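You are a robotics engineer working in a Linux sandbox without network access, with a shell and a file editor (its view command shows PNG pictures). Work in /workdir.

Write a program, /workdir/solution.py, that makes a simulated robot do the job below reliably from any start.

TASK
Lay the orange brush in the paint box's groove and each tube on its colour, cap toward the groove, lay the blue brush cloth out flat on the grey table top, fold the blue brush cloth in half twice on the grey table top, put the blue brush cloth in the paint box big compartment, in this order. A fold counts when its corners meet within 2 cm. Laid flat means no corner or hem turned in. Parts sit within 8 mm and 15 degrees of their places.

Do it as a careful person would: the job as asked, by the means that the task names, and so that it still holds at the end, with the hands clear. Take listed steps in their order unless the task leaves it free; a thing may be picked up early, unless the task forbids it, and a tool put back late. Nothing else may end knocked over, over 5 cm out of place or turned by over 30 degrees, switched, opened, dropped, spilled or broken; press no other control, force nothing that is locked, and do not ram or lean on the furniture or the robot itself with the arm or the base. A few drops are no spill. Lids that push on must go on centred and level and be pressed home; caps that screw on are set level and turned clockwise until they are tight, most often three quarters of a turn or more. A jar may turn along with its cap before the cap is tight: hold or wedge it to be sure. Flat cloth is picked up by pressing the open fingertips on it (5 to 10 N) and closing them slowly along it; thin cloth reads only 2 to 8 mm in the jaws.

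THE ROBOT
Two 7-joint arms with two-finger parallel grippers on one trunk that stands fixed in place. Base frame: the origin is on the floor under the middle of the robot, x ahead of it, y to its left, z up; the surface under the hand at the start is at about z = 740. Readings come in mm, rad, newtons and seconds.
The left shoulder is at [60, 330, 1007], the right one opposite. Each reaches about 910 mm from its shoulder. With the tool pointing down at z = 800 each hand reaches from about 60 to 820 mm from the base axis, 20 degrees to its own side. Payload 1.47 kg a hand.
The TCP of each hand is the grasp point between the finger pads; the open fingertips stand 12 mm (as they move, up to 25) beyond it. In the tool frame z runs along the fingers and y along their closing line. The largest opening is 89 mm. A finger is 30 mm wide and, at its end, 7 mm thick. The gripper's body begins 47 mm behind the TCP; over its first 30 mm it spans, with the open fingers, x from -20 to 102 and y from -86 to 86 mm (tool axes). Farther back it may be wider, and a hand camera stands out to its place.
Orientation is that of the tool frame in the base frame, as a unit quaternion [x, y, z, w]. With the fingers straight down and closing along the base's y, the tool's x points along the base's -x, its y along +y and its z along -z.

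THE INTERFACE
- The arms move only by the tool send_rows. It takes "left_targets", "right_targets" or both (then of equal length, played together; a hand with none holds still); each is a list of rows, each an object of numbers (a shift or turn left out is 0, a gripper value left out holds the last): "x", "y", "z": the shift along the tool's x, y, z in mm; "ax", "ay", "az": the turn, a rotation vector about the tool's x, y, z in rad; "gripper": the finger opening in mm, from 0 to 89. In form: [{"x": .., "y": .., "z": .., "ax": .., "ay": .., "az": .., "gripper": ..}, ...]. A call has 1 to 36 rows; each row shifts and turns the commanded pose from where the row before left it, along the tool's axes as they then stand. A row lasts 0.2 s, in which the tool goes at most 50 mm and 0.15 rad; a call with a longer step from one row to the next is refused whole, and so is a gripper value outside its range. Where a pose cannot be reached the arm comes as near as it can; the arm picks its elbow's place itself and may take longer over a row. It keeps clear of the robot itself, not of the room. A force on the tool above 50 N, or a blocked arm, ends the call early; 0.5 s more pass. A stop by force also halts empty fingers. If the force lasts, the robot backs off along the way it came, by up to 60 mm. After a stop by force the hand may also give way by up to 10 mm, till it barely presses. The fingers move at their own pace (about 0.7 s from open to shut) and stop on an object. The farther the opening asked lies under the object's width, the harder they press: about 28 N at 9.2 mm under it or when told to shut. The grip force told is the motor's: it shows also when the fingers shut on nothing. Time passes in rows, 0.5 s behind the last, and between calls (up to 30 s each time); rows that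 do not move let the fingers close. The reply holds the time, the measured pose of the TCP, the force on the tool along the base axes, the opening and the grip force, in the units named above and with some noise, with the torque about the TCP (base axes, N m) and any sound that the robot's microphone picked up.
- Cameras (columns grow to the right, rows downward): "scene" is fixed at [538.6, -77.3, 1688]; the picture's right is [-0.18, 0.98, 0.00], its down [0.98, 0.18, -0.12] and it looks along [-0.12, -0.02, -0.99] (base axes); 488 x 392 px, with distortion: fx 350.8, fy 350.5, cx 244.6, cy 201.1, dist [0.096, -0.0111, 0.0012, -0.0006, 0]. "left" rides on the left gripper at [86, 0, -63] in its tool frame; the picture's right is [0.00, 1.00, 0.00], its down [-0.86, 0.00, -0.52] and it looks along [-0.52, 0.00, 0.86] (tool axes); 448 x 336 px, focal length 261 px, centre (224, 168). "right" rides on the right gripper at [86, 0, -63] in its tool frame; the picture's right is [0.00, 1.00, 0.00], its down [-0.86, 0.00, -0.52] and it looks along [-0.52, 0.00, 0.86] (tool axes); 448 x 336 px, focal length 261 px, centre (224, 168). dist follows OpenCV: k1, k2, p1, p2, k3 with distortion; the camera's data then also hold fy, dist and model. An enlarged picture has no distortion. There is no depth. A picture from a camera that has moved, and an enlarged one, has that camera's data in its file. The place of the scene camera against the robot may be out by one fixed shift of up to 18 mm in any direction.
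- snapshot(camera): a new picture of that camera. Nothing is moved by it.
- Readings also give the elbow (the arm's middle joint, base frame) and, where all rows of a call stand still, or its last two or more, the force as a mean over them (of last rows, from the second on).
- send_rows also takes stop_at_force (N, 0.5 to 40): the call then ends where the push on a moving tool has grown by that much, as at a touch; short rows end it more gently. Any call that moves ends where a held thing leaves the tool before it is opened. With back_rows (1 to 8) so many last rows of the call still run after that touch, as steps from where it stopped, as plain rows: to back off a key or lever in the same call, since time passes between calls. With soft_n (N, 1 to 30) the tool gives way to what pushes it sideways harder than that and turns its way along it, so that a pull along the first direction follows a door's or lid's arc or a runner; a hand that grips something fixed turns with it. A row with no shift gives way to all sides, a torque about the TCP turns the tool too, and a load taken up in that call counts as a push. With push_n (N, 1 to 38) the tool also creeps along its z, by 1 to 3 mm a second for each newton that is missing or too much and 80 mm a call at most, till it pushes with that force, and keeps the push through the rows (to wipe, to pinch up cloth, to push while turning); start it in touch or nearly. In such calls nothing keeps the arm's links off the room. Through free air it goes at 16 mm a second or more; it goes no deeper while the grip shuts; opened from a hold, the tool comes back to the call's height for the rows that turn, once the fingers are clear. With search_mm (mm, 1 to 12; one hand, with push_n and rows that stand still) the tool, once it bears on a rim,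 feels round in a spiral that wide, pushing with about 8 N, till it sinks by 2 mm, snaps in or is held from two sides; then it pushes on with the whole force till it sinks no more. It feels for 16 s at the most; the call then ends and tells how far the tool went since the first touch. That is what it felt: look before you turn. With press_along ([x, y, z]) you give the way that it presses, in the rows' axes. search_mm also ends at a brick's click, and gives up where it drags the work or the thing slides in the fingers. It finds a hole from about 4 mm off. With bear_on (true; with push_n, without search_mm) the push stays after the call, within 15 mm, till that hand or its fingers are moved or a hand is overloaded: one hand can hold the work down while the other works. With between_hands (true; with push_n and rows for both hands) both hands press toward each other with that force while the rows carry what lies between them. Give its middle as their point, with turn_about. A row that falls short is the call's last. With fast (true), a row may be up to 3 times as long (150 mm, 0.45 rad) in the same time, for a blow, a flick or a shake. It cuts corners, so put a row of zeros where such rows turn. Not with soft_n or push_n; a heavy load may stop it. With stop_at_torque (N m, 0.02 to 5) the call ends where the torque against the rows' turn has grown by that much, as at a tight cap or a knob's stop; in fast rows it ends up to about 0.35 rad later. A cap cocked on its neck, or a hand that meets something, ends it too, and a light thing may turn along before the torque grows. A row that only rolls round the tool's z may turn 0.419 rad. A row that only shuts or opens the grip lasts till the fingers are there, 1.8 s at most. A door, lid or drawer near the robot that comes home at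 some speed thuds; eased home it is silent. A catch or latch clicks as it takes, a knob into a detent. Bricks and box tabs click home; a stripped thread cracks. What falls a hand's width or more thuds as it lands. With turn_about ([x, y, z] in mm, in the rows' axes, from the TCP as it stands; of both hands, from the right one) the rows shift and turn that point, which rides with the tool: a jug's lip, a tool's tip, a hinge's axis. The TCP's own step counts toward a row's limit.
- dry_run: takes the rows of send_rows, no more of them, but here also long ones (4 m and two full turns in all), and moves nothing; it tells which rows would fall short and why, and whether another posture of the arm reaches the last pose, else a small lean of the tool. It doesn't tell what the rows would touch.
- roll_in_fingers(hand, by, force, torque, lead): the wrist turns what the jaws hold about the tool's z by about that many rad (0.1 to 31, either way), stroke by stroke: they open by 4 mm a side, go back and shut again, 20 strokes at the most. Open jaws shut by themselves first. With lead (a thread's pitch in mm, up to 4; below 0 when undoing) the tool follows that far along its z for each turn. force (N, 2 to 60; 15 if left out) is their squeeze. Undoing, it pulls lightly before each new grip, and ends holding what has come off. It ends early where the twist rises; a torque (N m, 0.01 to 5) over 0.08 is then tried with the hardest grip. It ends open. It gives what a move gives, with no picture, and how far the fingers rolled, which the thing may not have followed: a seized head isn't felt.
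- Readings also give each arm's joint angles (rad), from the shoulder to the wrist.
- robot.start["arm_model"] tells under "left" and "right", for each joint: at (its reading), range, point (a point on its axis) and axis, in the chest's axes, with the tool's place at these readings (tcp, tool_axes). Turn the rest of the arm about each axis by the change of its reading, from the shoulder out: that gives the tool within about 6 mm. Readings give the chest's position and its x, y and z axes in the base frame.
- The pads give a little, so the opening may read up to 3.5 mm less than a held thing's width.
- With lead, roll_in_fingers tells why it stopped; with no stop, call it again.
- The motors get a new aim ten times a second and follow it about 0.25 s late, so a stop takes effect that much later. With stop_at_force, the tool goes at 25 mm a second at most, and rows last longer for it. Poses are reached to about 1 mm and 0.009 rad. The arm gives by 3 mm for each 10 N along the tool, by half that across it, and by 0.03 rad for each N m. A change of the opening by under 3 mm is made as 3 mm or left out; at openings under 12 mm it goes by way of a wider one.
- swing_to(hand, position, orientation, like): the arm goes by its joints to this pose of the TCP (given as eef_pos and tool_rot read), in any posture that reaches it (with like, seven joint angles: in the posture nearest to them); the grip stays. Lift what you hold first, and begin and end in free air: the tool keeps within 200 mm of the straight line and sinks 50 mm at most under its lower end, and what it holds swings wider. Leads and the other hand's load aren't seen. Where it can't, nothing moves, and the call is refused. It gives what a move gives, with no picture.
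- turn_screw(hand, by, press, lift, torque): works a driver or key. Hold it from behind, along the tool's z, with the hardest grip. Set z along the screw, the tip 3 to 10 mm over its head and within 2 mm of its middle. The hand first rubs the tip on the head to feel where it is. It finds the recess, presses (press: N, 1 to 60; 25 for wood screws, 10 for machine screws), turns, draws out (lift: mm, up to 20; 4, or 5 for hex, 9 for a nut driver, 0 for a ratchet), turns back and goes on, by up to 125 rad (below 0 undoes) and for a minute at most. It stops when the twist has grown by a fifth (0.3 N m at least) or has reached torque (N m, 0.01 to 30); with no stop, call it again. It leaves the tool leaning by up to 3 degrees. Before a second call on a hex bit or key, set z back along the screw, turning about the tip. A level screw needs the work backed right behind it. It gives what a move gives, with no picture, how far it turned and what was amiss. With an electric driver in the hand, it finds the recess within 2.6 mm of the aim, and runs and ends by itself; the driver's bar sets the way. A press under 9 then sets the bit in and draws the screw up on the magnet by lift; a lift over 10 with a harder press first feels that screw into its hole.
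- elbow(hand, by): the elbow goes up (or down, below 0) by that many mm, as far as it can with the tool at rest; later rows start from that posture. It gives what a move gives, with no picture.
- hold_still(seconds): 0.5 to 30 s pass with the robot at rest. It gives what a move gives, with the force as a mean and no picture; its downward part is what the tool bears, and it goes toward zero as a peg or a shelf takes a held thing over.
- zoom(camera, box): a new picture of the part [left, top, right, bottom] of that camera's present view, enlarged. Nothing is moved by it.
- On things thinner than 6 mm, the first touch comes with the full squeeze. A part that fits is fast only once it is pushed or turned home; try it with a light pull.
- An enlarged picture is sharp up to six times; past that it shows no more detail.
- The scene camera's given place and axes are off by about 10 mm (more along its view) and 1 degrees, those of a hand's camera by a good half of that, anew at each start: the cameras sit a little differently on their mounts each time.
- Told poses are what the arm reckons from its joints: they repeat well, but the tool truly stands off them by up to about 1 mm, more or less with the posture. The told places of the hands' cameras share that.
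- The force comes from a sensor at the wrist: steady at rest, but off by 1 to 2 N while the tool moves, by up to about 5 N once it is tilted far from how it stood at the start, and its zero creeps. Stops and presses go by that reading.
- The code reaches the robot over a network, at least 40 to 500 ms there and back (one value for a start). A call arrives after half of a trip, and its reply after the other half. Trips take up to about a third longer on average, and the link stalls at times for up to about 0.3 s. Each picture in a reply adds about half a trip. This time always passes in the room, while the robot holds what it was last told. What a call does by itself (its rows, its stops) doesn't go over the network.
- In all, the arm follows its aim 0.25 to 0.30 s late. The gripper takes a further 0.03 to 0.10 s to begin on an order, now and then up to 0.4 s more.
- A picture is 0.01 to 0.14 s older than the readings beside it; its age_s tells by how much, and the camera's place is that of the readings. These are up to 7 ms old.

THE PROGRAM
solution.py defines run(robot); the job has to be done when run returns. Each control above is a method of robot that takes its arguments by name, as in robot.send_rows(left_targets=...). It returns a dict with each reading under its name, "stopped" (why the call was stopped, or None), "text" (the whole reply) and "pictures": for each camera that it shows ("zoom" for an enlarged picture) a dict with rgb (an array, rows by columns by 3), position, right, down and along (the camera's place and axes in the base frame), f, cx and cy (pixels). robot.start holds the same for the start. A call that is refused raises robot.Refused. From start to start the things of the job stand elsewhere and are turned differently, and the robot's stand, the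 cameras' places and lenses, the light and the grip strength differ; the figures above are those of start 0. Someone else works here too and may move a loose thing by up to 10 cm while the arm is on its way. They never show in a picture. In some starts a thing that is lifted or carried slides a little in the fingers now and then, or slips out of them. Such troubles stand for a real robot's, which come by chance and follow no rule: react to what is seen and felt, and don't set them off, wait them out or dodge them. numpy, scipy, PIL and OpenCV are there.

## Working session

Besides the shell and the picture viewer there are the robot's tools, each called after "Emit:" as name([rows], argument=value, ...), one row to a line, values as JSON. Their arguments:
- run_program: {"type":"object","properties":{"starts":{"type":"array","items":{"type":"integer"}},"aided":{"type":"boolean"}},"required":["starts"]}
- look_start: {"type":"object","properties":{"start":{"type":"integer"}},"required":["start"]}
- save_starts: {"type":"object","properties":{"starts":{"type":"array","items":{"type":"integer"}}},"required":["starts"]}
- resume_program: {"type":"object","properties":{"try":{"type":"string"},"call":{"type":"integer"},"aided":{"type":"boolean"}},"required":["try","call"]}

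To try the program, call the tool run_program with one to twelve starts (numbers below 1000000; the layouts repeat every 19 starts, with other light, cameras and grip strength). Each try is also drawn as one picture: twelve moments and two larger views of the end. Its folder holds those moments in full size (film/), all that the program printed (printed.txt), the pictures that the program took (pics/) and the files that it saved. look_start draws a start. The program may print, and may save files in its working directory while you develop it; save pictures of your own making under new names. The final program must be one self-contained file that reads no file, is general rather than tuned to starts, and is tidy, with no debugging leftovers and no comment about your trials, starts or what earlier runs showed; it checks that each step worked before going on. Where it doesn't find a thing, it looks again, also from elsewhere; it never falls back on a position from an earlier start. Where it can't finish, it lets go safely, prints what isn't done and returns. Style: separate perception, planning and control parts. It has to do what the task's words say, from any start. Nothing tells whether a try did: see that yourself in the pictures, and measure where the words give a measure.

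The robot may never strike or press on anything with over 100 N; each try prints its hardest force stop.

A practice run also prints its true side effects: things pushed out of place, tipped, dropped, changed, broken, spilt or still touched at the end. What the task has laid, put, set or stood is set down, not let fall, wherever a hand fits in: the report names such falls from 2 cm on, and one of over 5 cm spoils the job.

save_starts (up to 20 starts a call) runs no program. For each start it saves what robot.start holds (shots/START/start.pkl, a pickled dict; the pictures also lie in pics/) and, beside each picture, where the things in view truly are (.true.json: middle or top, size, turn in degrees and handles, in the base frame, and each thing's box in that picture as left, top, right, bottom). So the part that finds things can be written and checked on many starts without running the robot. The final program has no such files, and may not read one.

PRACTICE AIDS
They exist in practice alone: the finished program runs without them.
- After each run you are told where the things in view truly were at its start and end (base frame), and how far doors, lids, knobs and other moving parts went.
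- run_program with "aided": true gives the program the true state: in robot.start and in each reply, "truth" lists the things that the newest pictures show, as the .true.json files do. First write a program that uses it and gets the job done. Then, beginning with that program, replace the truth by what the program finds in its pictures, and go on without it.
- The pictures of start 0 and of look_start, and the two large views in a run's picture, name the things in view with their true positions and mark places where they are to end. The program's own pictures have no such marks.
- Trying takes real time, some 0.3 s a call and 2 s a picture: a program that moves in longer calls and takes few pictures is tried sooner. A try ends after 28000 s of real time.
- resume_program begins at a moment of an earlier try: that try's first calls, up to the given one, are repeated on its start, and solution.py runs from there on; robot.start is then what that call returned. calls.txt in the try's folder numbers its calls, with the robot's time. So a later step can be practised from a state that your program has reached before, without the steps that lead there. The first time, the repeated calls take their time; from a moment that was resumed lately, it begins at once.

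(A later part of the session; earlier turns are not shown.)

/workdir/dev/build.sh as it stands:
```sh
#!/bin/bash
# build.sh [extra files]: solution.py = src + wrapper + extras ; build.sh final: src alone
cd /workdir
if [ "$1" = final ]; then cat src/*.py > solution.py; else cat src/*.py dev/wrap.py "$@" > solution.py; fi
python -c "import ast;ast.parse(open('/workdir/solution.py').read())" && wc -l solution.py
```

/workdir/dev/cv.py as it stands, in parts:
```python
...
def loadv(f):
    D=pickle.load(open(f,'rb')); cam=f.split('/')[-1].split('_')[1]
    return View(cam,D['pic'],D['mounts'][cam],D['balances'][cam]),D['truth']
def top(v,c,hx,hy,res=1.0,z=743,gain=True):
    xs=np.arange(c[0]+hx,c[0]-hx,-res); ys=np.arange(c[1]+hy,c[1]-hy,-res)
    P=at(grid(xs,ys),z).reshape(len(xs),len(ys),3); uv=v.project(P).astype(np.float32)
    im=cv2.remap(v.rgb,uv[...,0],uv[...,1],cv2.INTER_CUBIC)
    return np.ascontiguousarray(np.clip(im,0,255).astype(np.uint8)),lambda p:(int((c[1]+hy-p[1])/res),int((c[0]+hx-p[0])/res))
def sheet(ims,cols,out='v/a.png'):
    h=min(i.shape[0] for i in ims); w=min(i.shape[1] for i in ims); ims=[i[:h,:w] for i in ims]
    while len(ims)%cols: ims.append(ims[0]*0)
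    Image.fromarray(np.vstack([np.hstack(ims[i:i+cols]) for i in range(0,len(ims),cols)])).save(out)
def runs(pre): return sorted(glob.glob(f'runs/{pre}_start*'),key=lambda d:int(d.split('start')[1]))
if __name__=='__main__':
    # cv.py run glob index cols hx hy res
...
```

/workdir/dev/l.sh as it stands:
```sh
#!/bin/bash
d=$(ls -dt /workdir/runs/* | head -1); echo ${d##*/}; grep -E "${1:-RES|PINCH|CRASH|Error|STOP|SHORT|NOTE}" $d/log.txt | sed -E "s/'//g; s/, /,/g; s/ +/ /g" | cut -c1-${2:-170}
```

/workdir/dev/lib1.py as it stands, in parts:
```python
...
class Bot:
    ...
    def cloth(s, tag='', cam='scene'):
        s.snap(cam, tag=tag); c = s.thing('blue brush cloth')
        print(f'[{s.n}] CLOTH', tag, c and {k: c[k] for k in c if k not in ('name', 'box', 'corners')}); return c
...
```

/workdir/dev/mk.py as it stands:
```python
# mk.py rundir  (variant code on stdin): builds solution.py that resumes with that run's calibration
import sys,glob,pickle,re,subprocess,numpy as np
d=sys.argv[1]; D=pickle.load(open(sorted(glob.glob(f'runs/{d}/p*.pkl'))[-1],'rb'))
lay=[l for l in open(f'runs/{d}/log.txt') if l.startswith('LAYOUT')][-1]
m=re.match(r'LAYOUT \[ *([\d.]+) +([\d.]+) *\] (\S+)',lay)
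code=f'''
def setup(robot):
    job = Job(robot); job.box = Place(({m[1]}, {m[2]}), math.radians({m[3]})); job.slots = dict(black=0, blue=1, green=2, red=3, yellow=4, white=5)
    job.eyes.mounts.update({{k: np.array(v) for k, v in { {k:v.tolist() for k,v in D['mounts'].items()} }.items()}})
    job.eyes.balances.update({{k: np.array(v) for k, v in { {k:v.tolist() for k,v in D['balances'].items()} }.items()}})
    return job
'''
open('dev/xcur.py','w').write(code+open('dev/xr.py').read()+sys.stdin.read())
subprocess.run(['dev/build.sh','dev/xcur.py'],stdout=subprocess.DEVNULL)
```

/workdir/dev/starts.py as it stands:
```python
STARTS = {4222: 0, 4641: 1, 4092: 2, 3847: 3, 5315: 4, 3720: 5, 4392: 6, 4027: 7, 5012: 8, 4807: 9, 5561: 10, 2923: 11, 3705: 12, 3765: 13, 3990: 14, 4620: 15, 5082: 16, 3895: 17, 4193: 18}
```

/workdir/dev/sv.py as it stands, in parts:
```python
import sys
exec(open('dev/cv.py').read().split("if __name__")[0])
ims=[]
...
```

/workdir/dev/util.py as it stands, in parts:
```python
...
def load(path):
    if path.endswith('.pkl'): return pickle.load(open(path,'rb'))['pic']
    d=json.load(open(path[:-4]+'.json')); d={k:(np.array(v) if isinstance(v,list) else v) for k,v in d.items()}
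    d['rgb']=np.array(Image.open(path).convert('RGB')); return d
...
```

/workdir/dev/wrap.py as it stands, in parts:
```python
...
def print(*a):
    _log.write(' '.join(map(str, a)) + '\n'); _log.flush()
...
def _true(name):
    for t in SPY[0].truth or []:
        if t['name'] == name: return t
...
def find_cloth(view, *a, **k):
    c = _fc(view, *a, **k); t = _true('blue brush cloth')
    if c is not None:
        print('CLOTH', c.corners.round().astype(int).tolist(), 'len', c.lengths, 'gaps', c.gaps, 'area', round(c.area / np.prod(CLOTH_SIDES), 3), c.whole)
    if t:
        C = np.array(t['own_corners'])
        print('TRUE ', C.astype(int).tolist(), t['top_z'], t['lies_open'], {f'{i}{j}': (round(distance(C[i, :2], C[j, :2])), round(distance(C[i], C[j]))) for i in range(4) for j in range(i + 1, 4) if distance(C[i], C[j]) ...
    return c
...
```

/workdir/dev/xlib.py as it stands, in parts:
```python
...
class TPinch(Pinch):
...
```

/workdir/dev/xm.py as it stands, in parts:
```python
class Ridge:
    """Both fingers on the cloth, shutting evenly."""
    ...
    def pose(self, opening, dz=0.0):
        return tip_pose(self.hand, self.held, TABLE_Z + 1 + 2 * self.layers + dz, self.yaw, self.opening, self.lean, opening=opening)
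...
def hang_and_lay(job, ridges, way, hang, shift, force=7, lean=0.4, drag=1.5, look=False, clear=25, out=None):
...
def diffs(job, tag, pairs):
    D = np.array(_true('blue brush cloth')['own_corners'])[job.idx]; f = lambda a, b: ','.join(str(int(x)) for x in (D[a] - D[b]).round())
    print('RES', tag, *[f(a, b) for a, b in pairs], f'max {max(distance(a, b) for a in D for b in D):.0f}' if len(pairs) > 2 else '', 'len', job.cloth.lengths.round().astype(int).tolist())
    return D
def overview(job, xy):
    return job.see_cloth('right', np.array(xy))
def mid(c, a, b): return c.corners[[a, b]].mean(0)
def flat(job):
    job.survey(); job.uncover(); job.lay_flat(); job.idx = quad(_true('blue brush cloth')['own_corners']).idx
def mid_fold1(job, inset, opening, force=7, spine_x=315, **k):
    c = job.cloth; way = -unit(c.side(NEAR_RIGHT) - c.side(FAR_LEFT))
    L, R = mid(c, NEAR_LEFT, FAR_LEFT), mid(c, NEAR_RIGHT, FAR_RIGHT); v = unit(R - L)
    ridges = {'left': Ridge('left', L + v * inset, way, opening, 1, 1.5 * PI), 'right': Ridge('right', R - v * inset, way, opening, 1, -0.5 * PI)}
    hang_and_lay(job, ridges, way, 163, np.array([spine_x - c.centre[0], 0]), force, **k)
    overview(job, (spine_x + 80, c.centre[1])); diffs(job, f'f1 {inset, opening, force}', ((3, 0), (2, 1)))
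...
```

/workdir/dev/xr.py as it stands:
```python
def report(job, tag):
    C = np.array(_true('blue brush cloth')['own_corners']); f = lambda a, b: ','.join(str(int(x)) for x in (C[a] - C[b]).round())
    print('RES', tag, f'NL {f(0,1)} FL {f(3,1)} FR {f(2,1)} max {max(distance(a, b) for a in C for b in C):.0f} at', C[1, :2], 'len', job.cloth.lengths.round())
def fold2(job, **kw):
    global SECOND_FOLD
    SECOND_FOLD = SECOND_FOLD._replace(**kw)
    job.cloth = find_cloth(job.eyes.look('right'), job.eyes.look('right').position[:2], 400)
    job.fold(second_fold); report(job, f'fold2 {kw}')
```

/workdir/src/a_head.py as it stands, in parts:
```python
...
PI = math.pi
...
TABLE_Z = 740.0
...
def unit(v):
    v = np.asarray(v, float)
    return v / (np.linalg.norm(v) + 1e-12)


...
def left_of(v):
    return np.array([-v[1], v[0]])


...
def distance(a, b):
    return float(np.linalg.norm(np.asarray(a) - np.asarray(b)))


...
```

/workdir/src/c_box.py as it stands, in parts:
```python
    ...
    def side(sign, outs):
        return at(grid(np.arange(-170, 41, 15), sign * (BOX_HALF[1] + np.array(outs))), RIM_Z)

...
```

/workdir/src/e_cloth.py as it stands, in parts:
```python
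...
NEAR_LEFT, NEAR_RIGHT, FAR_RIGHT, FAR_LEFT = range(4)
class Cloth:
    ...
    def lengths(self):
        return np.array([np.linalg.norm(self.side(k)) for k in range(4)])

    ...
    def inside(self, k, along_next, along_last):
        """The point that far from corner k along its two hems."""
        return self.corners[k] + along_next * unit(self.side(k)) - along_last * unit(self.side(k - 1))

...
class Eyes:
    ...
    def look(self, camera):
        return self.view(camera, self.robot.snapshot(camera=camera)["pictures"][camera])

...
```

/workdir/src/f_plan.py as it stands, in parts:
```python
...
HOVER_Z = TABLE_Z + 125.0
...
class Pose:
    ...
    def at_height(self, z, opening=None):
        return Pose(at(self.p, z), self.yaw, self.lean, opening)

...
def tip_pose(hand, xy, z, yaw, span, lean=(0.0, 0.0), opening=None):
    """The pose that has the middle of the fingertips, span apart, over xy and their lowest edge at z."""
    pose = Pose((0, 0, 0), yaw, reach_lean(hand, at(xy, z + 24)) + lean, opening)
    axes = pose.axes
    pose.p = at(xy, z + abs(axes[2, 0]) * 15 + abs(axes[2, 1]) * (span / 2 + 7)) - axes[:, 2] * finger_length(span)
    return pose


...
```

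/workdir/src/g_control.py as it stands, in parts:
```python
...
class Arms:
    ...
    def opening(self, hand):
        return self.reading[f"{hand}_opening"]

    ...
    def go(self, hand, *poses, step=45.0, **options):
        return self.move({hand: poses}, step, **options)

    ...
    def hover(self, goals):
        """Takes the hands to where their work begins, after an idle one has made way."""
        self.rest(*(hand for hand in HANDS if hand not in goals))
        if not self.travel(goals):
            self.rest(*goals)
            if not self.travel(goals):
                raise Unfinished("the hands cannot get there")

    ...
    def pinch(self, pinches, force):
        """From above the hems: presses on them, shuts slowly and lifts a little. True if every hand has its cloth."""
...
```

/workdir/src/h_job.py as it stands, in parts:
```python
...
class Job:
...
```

```bash
cd /workdir && for s in 12 9; do grep -nE "PIC|RES" runs/025_start$s/log.txt | tail -9 | cut -c1-90; done; sed -n '86,90p' runs/025_start12/calls.txt | cut -c1-120
python - <<'EOF'
import re
s=open('dev/mk.py').read()
s=s.replace("""lay=[l for l in open(f'runs/{d}/log.txt') if l.startswith('LAYOUT')][-1]
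m=re.match(r'LAYOUT \\[ *([\\d.]+) +([\\d.]+) *\\] (\\S+)',lay)""","""lay=[l for l in open(f'runs/{d}/log.txt') if l.startswith(('LAYOUT','CAL'))][-1]
m=re.match(r'[A-Z]+ \\[ *([\\d.]+) +([\\d.]+) *\\] (\\S+)',lay)""")
s=s.replace("open('dev/xr.py').read()","''.join(open(f).read() for f in sys.argv[2:])")
open('dev/mk.py','w').write(s)
EOF
cat >> dev/xm.py <<'EOF'
def resume(robot):
    job = setup(robot); v = job.eyes.look('right'); job.cloth = find_cloth(v, v.position[:2], 400); job.idx = np.arange(4); return job
def spread(job, tag):
    C = np.array(_true('blue brush cloth')['own_corners']); D = C[np.argsort(C[:, 2], kind='stable')]
    print('RES', tag, *[','.join(str(int(x)) for x in (p - C[0]).round()) for p in C[1:]], f'max {max(distance(a, b) for a in C for b in C):.0f}', 'len', job.cloth.lengths.round().astype(int).tolist())
def edge_carry(job, hem, inward, bite, gap, force, drop=2, up=55, run=120, lean=0.3, near_yaw=-PI):
    A = job.arms; h = 'right'; c = job.cloth
    p = TPinch(h, hem, inward, bite, bite + gap, 4, near_yaw); p.drop = drop
    A.hover({h: p.pose(p.opening).at_height(HOVER_Z, p.opening)}); A.pinch({h: p}, force)
    def P(on, z, l=0.0, opening=None): return tip_pose(h, p.held - inward * on, TABLE_Z + z, p.yaw, opening or 10, inward * lean * l, opening)
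    A.go(h, P(0, up * 0.5), P(run * 0.3, up), P(run * 0.6, up), step=12); job.eyes.look(h); print('PINCH right 4', A.opening(h))
    A.go(h, P(run - 10, 16, 1), P(run, 10, 1), step=12)
    A.go(h, *[P(run + on, 10 + z, l, o) for on, z, o, l in ((3, 0, 18, 1), (10, 1, 32, 1), (22, 6, 45, 0.8), (36, 25, 45, 0.4), (36, 100, 45, 0))], step=12)
    overview(job, c.centre - inward * run)
def spine_carry(job, bite, gap, force, **k):
    c = job.cloth; edge_carry(job, mid(c, NEAR_LEFT, FAR_LEFT), left_of(unit(c.side(FAR_LEFT))), bite, gap, force, **k); spread(job, f'spine {bite, gap, force, k}')
EOF
python dev/mk.py 025_start12 dev/xlib.py dev/xm.py <<'EOF'
def experiment(robot):
    job = resume(robot); spread(job, 'before'); spine_carry(job, 70, 12, 12, run=70)
EOF
```

```text
58:[48] PIC right see_cloth-lay_flat-flat
70:[56] PIC scene T-hang_and_lay-mid_fold1
76:[61] PIC right see_cloth-overview-mid_fold1
79:RES f1 (26, 48, 7) -4,-2,2 2,2,1  len [300, 183, 303, 178]
102:[77] PIC scene T-hang_and_lay-mid_fold2
109:[83] PIC right see_cloth-overview-mid_fold2
112:RES f2 (26, 50, 12, 0.05) 11,-11,2 3,-11,3 -4,-6,5 max 16 len [153, 189, 153, 180]
127:[96] PIC right see_cloth-overview-carry
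130:RES c ('two', 25, 60, 10) -12,-26,8 -24,-27,13 26,46,2 max 89 len [151, 168, 203, 171]
60:[50] PIC right see_cloth-lay_flat-flat
72:[58] PIC scene T-hang_and_lay-mid_fold1
78:[63] PIC right see_cloth-overview-mid_fold1
81:RES f1 (26, 48, 7) -6,-2,2 4,1,1  len [305, 184, 305, 179]
105:[79] PIC scene T-hang_and_lay-mid_fold2
111:[84] PIC right see_cloth-overview-mid_fold2
114:RES f2 (20, 60, 9, 0) 16,-4,1 3,-10,3 9,-8,5 max 17 len [153, 182, 157, 183]
127:[96] PIC right see_cloth-overview-carry
130:RES c ('along', 28, 60, 10) 17,-18,0 -4,-28,0 -38,-19,21 max 59 len [147, 164, 123, 15
86 226.6 s send_rows
87 228.2 s send_rows
88 237.2 s send_rows
89 238.2 s send_rows
90 242.4 s send_rows
```

Emit:
resume_program(try="025_start12", call=83, aided=true)

```text
start 12: the program ran to its end; ended at 236 s after 13 calls; force stops 0; side effects: none; picture: runs/026_start12/film.png
truly, at the start (base frame, mm): white small tube middle [548.0, 246.0, 754.0], turned -90.0 degrees; yellow small tube middle [444.0, 114.0, 754.0], turned 90.0 degrees; red small tube middle [548.0, 115.0, 754.0], turned 90.0 degrees; green small tube middle [444.0, 246.0, 754.0], turned -90.0 degrees; blue small tube middle [496.0, 114.0, 754.0], turned 90.0 degrees; black small tube middle [496.0, 246.0, 754.0], turned -90.0 degrees; blue brush cloth middle [730.0, 127.0, 746.0], its own corners [[560.0, 292.0, 754.0], [538.0, 4.0, 741.0], [897.0, -32.0, 741.0], [912.0, 270.0, 741.0]], 100% lying open; grey table top top [573.0, -270.0, 740.0], turned 90.0 degrees; paint box big compartment top [512.0, 180.0, 746.0], turned -90.0 degrees; canvas key middle [389.0, 419.0, 759.0], turned -180.0 degrees; canvas key middle [337.0, 419.0, 759.0], turned -180.0 degrees; paint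 box middle [438.0, 180.0, 753.0], turned -90.0 degrees; canvas key middle [441.0, 419.0, 759.0], turned -180.0 degrees; canvas key middle [493.0, 419.0, 759.0], turned -180.0 degrees; key rest middle [415.0, 455.0, 748.0], turned -90.0 degrees; canvas key middle [389.0, 499.0, 759.0], turned -180.0 degrees
truly, at the end (base frame, mm): white small tube middle [548.0, 246.0, 754.0], turned -90.0 degrees; yellow small tube middle [444.0, 114.0, 754.0], turned 90.0 degrees; red small tube middle [548.0, 115.0, 754.0], turned 90.0 degrees; green small tube middle [444.0, 246.0, 754.0], turned -90.0 degrees; blue small tube middle [496.0, 114.0, 754.0], turned 90.0 degrees; black small tube middle [496.0, 246.0, 754.0], turned -90.0 degrees; orange brush middle [589.0, 181.0, 752.0], turned -90.0 degrees; blue brush cloth middle [423.0, -79.0, 747.0], its own corners [[523.0, -140.0, 742.0], [515.0, -137.0, 744.0], [509.0, -138.0, 746.0], [511.0, -141.0, 741.0]], 25% lying open; grey table top top [573.0, -270.0, 740.0], turned 90.0 degrees; paint box big compartment top [512.0, 180.0, 746.0], turned -90.0 degrees; canvas key middle [337.0, 499.0, 759.0], turned -180.0 degrees; canvas key middle [389.0, 499.0, 759.0], turned -180.0 degrees; canvas key middle [441.0, 499.0, 759.0], turned -180.0 degrees; canvas key middle [337.0, 419.0, 759.0], turned -180.0 degrees; canvas key middle [389.0, 419.0, 759.0], turned -180.0 degrees; key rest middle [415.0, 455.0, 748.0], turned -90.0 degrees
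```

```bash
cd /workdir && dev/l.sh; python dev/mk.py 025_start12 dev/xlib.py dev/xm.py <<'EOF'
def experiment(robot):
    job = resume(robot); spine_carry(job, 55, 12, 12, run=70)
EOF
```

```text
026_start12
RES before -9,-1,2 -17,-4,3 -12,10,-1 max 18 len [153,191,153,179]
PINCH right 4 6.4
PINCH right 4 6.1
RES spine (70,12,12,{run: 70}) -8,3,2 -14,2,4 -12,-1,-1 max 15 len [159,188,147,177]
```

Emit:
resume_program(try="025_start12", call=83, aided=true)

```text
start 12: the program ran to its end; ended at 236 s after 13 calls; force stops 0; side effects: none; picture: runs/027_start12/film.png
truly, at the start (base frame, mm): white small tube middle [548.0, 246.0, 754.0], turned -90.0 degrees; yellow small tube middle [444.0, 114.0, 754.0], turned 90.0 degrees; red small tube middle [548.0, 115.0, 754.0], turned 90.0 degrees; green small tube middle [444.0, 246.0, 754.0], turned -90.0 degrees; blue small tube middle [496.0, 114.0, 754.0], turned 90.0 degrees; black small tube middle [496.0, 246.0, 754.0], turned -90.0 degrees; blue brush cloth middle [730.0, 127.0, 746.0], its own corners [[560.0, 292.0, 754.0], [538.0, 4.0, 741.0], [897.0, -32.0, 741.0], [912.0, 270.0, 741.0]], 100% lying open; grey table top top [573.0, -270.0, 740.0], turned 90.0 degrees; paint box big compartment top [512.0, 180.0, 746.0], turned -90.0 degrees; canvas key middle [389.0, 419.0, 759.0], turned -180.0 degrees; canvas key middle [337.0, 419.0, 759.0], turned -180.0 degrees; paint box middle [438.0, 180.0, 753.0], turned -90.0 degrees; canvas key middle [441.0, 419.0, 759.0], turned -180.0 degrees; canvas key middle [493.0, 419.0, 759.0], turned -180.0 degrees; key rest middle [415.0, 455.0, 748.0], turned -90.0 degrees; canvas key middle [389.0, 499.0, 759.0], turned -180.0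 degrees
truly, at the end (base frame, mm): white small tube middle [548.0, 246.0, 754.0], turned -90.0 degrees; yellow small tube middle [444.0, 114.0, 754.0], turned 90.0 degrees; red small tube middle [548.0, 115.0, 754.0], turned 90.0 degrees; green small tube middle [444.0, 246.0, 754.0], turned -90.0 degrees; blue small tube middle [496.0, 114.0, 754.0], turned 90.0 degrees; black small tube middle [496.0, 246.0, 754.0], turned -90.0 degrees; orange brush middle [589.0, 181.0, 752.0], turned -90.0 degrees; blue brush cloth middle [416.0, -72.0, 748.0], its own corners [[502.0, -153.0, 743.0], [490.0, -154.0, 744.0], [488.0, -144.0, 746.0], [496.0, -140.0, 741.0]], 25% lying open; grey table top top [573.0, -270.0, 740.0], turned 90.0 degrees; paint box big compartment top [512.0, 180.0, 746.0], turned -90.0 degrees; canvas key middle [337.0, 499.0, 759.0], turned -180.0 degrees; canvas key middle [389.0, 499.0, 759.0], turned -180.0 degrees; canvas key middle [441.0, 499.0, 759.0], turned -180.0 degrees; canvas key middle [337.0, 419.0, 759.0], turned -180.0 degrees; canvas key middle [389.0, 419.0, 759.0], turned -180.0 degrees; key rest middle [415.0, 455.0, 748.0], turned -90.0 degrees
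```

```bash
cd /workdir && dev/l.sh; cat > dev/rv.py <<'EOF'
# rv.py n : hand picture and last top view of the last n runs
import sys,os
exec(open('dev/cv.py').read().split("if __name__")[0])
ims=[]
for d in sorted(glob.glob('runs/*'),key=lambda d:d)[-int(sys.argv[1]):]:
    fs=sorted(glob.glob(d+'/p*.pkl')); g=[f for f in fs if 'see_cloth' not in f and 'resume' not in f and 'scene' not in f]
    if g: ims.append(cv2.resize(pickle.load(open(g[-1],'rb'))['pic']['rgb'][96:336,94:354],(260,240)))
    v,T=loadv(fs[-1]); t=[x for x in T or [] if x['name']=='blue brush cloth']; c=find_cloth(v,v.position[:2],400)
    im,px=top(v,c.centre,120,130,1.0)
    for i,p in enumerate(t[0]['own_corners'] if t else []): cv2.circle(im,px(p),2,[(255,0,0),(0,160,0),(255,255,0),(0,0,0)][i],-1)
    cv2.putText(im,d[5:8],(3,12),0,0.45,(255,0,255)); ims.append(im)
sheet(ims,min(len(ims),6))
EOF
python dev/rv.py 2
```

```text
027_start12
PINCH right 4 3.5
PINCH right 4 3.5
RES spine (55,12,12,{run: 70}) -12,-1,1 -14,9,3 -6,13,-2 max 17 len [156,191,166,159]
```

View /workdir/v/a.png

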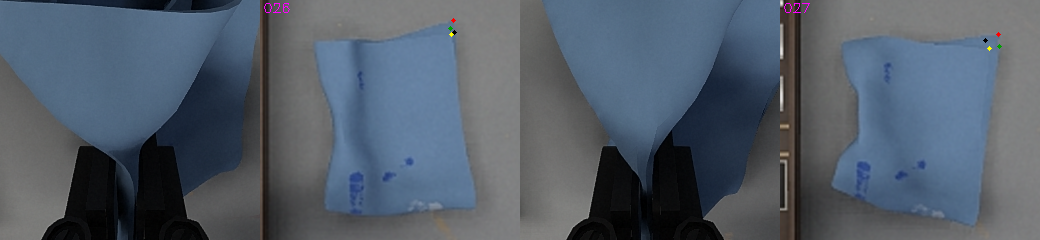

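```bash
cd /workdir && cat >> dev/xm.py <<'EOF'
def hem_fold2(job, inset, bite, lean, force=9, drop=2, gap=11, extra=5, height=90, low=10, out=None):
    """inset: from the open (far) side"""
    A = job.arms; c = job.cloth; h = 'right'; inward = unit(c.side(NEAR_LEFT) - c.side(FAR_RIGHT))
    hem, goal = c.inside(FAR_LEFT, inset, 0), c.inside(FAR_RIGHT, 0, inset)
    p = TPinch(h, hem, inward, bite, bite + gap, 2, -PI); p.drop = drop
    start, end = p.held, goal - inward * (bite + extra); k = bite / 44
    def pose(xy, up, span, l, opening=None): return tip_pose(h, xy, TABLE_Z + low + up, p.yaw, span, -inward * lean * l, opening)
    A.hover({h: p.pose(p.opening).at_height(HOVER_Z, p.opening)}); A.pinch({h: p}, force)
    arc = ((0.12, 0.42), (0.3, 0.85), (0.5, 1), (0.75, 0.65), (0.9, 0.25), (1, 0))
    A.go(h, *[pose(start + (end - start) * s, height * up, 6, s) for s, up in arc], step=14); job.eyes.look(h); print('PINCH right 2', A.opening(h))
    out = out or [(on * k, up, o * (k if o > 20 else 1), l) for on, up, o, l in ((3, 0, 14, 1), (12, 0.5, 30, 0.8), (22, 1, 45, 0.6), (40, 3, 45, 0.4), (57, 28, 45, 0.2), (40, 90, 45, 0))]
    A.go(h, *[pose(end + inward * on, up, o, l, o) for on, up, o, l in out], step=12)
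    overview(job, c.centre + (0, -70)); diffs(job, f'f2 {inset, bite, lean}', ((0, 3), (1, 3), (2, 3)))
def one_fold2(job, inset, opening, force=9, **k):
    c = job.cloth; way = -unit(c.side(NEAR_LEFT) - c.side(FAR_RIGHT))
    N, F = mid(c, NEAR_LEFT, NEAR_RIGHT), mid(c, FAR_LEFT, FAR_RIGHT); u = unit(F - N)
    hang_and_lay(job, {'right': Ridge('right', F - u * inset, way, opening, 2, -PI)}, way, 140, np.array([0, 0]), force, **k)
    overview(job, c.centre + (0, -70)); diffs(job, f'm2 {inset, opening, force, k}', ((0, 3), (1, 3), (2, 3)))
EOF
sed -i "s/Ridge('right', R - v \* inset, way, opening, 1, -0.5 \* PI)/Ridge('right', R - v * inset, way, opening, 1, -1.5 * PI)/" dev/xm.py
cat > dev/x8.py <<'EOF'
VAR = {0: (90, 52, 0.6), 1: (90, 52, 0.9), 2: (90, 60, 0.6), 3: (90, 60, 0.9), 4: (90, 68, 0.6), 5: (90, 68, 0.9),
       18: (75, 56, 0.6), 7: (75, 60, 0.3), 8: (75, 64, 0.75), 9: (85, 44, 1.2), 10: (95, 50, 1.1), 12: (80, 50, 1.5)}
def experiment(robot):
    st = STARTS[int(robot.start['left_eef_pos'][0] * 10)]; v = VAR[st]
    job = Job(robot); flat(job); mid_fold1(job, 24, 48, spine_x=340)
    if st in (9, 10, 12): one_fold2(job, v[0], v[1], drag=v[2], clear=35)
    else: hem_fold2(job, *v)
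    spine_carry(job, 70, 12, 12, run=110, up=72)
EOF
dev/build.sh dev/starts.py dev/xlib.py dev/xm.py dev/x8.py
```

```text
1653 solution.py
```

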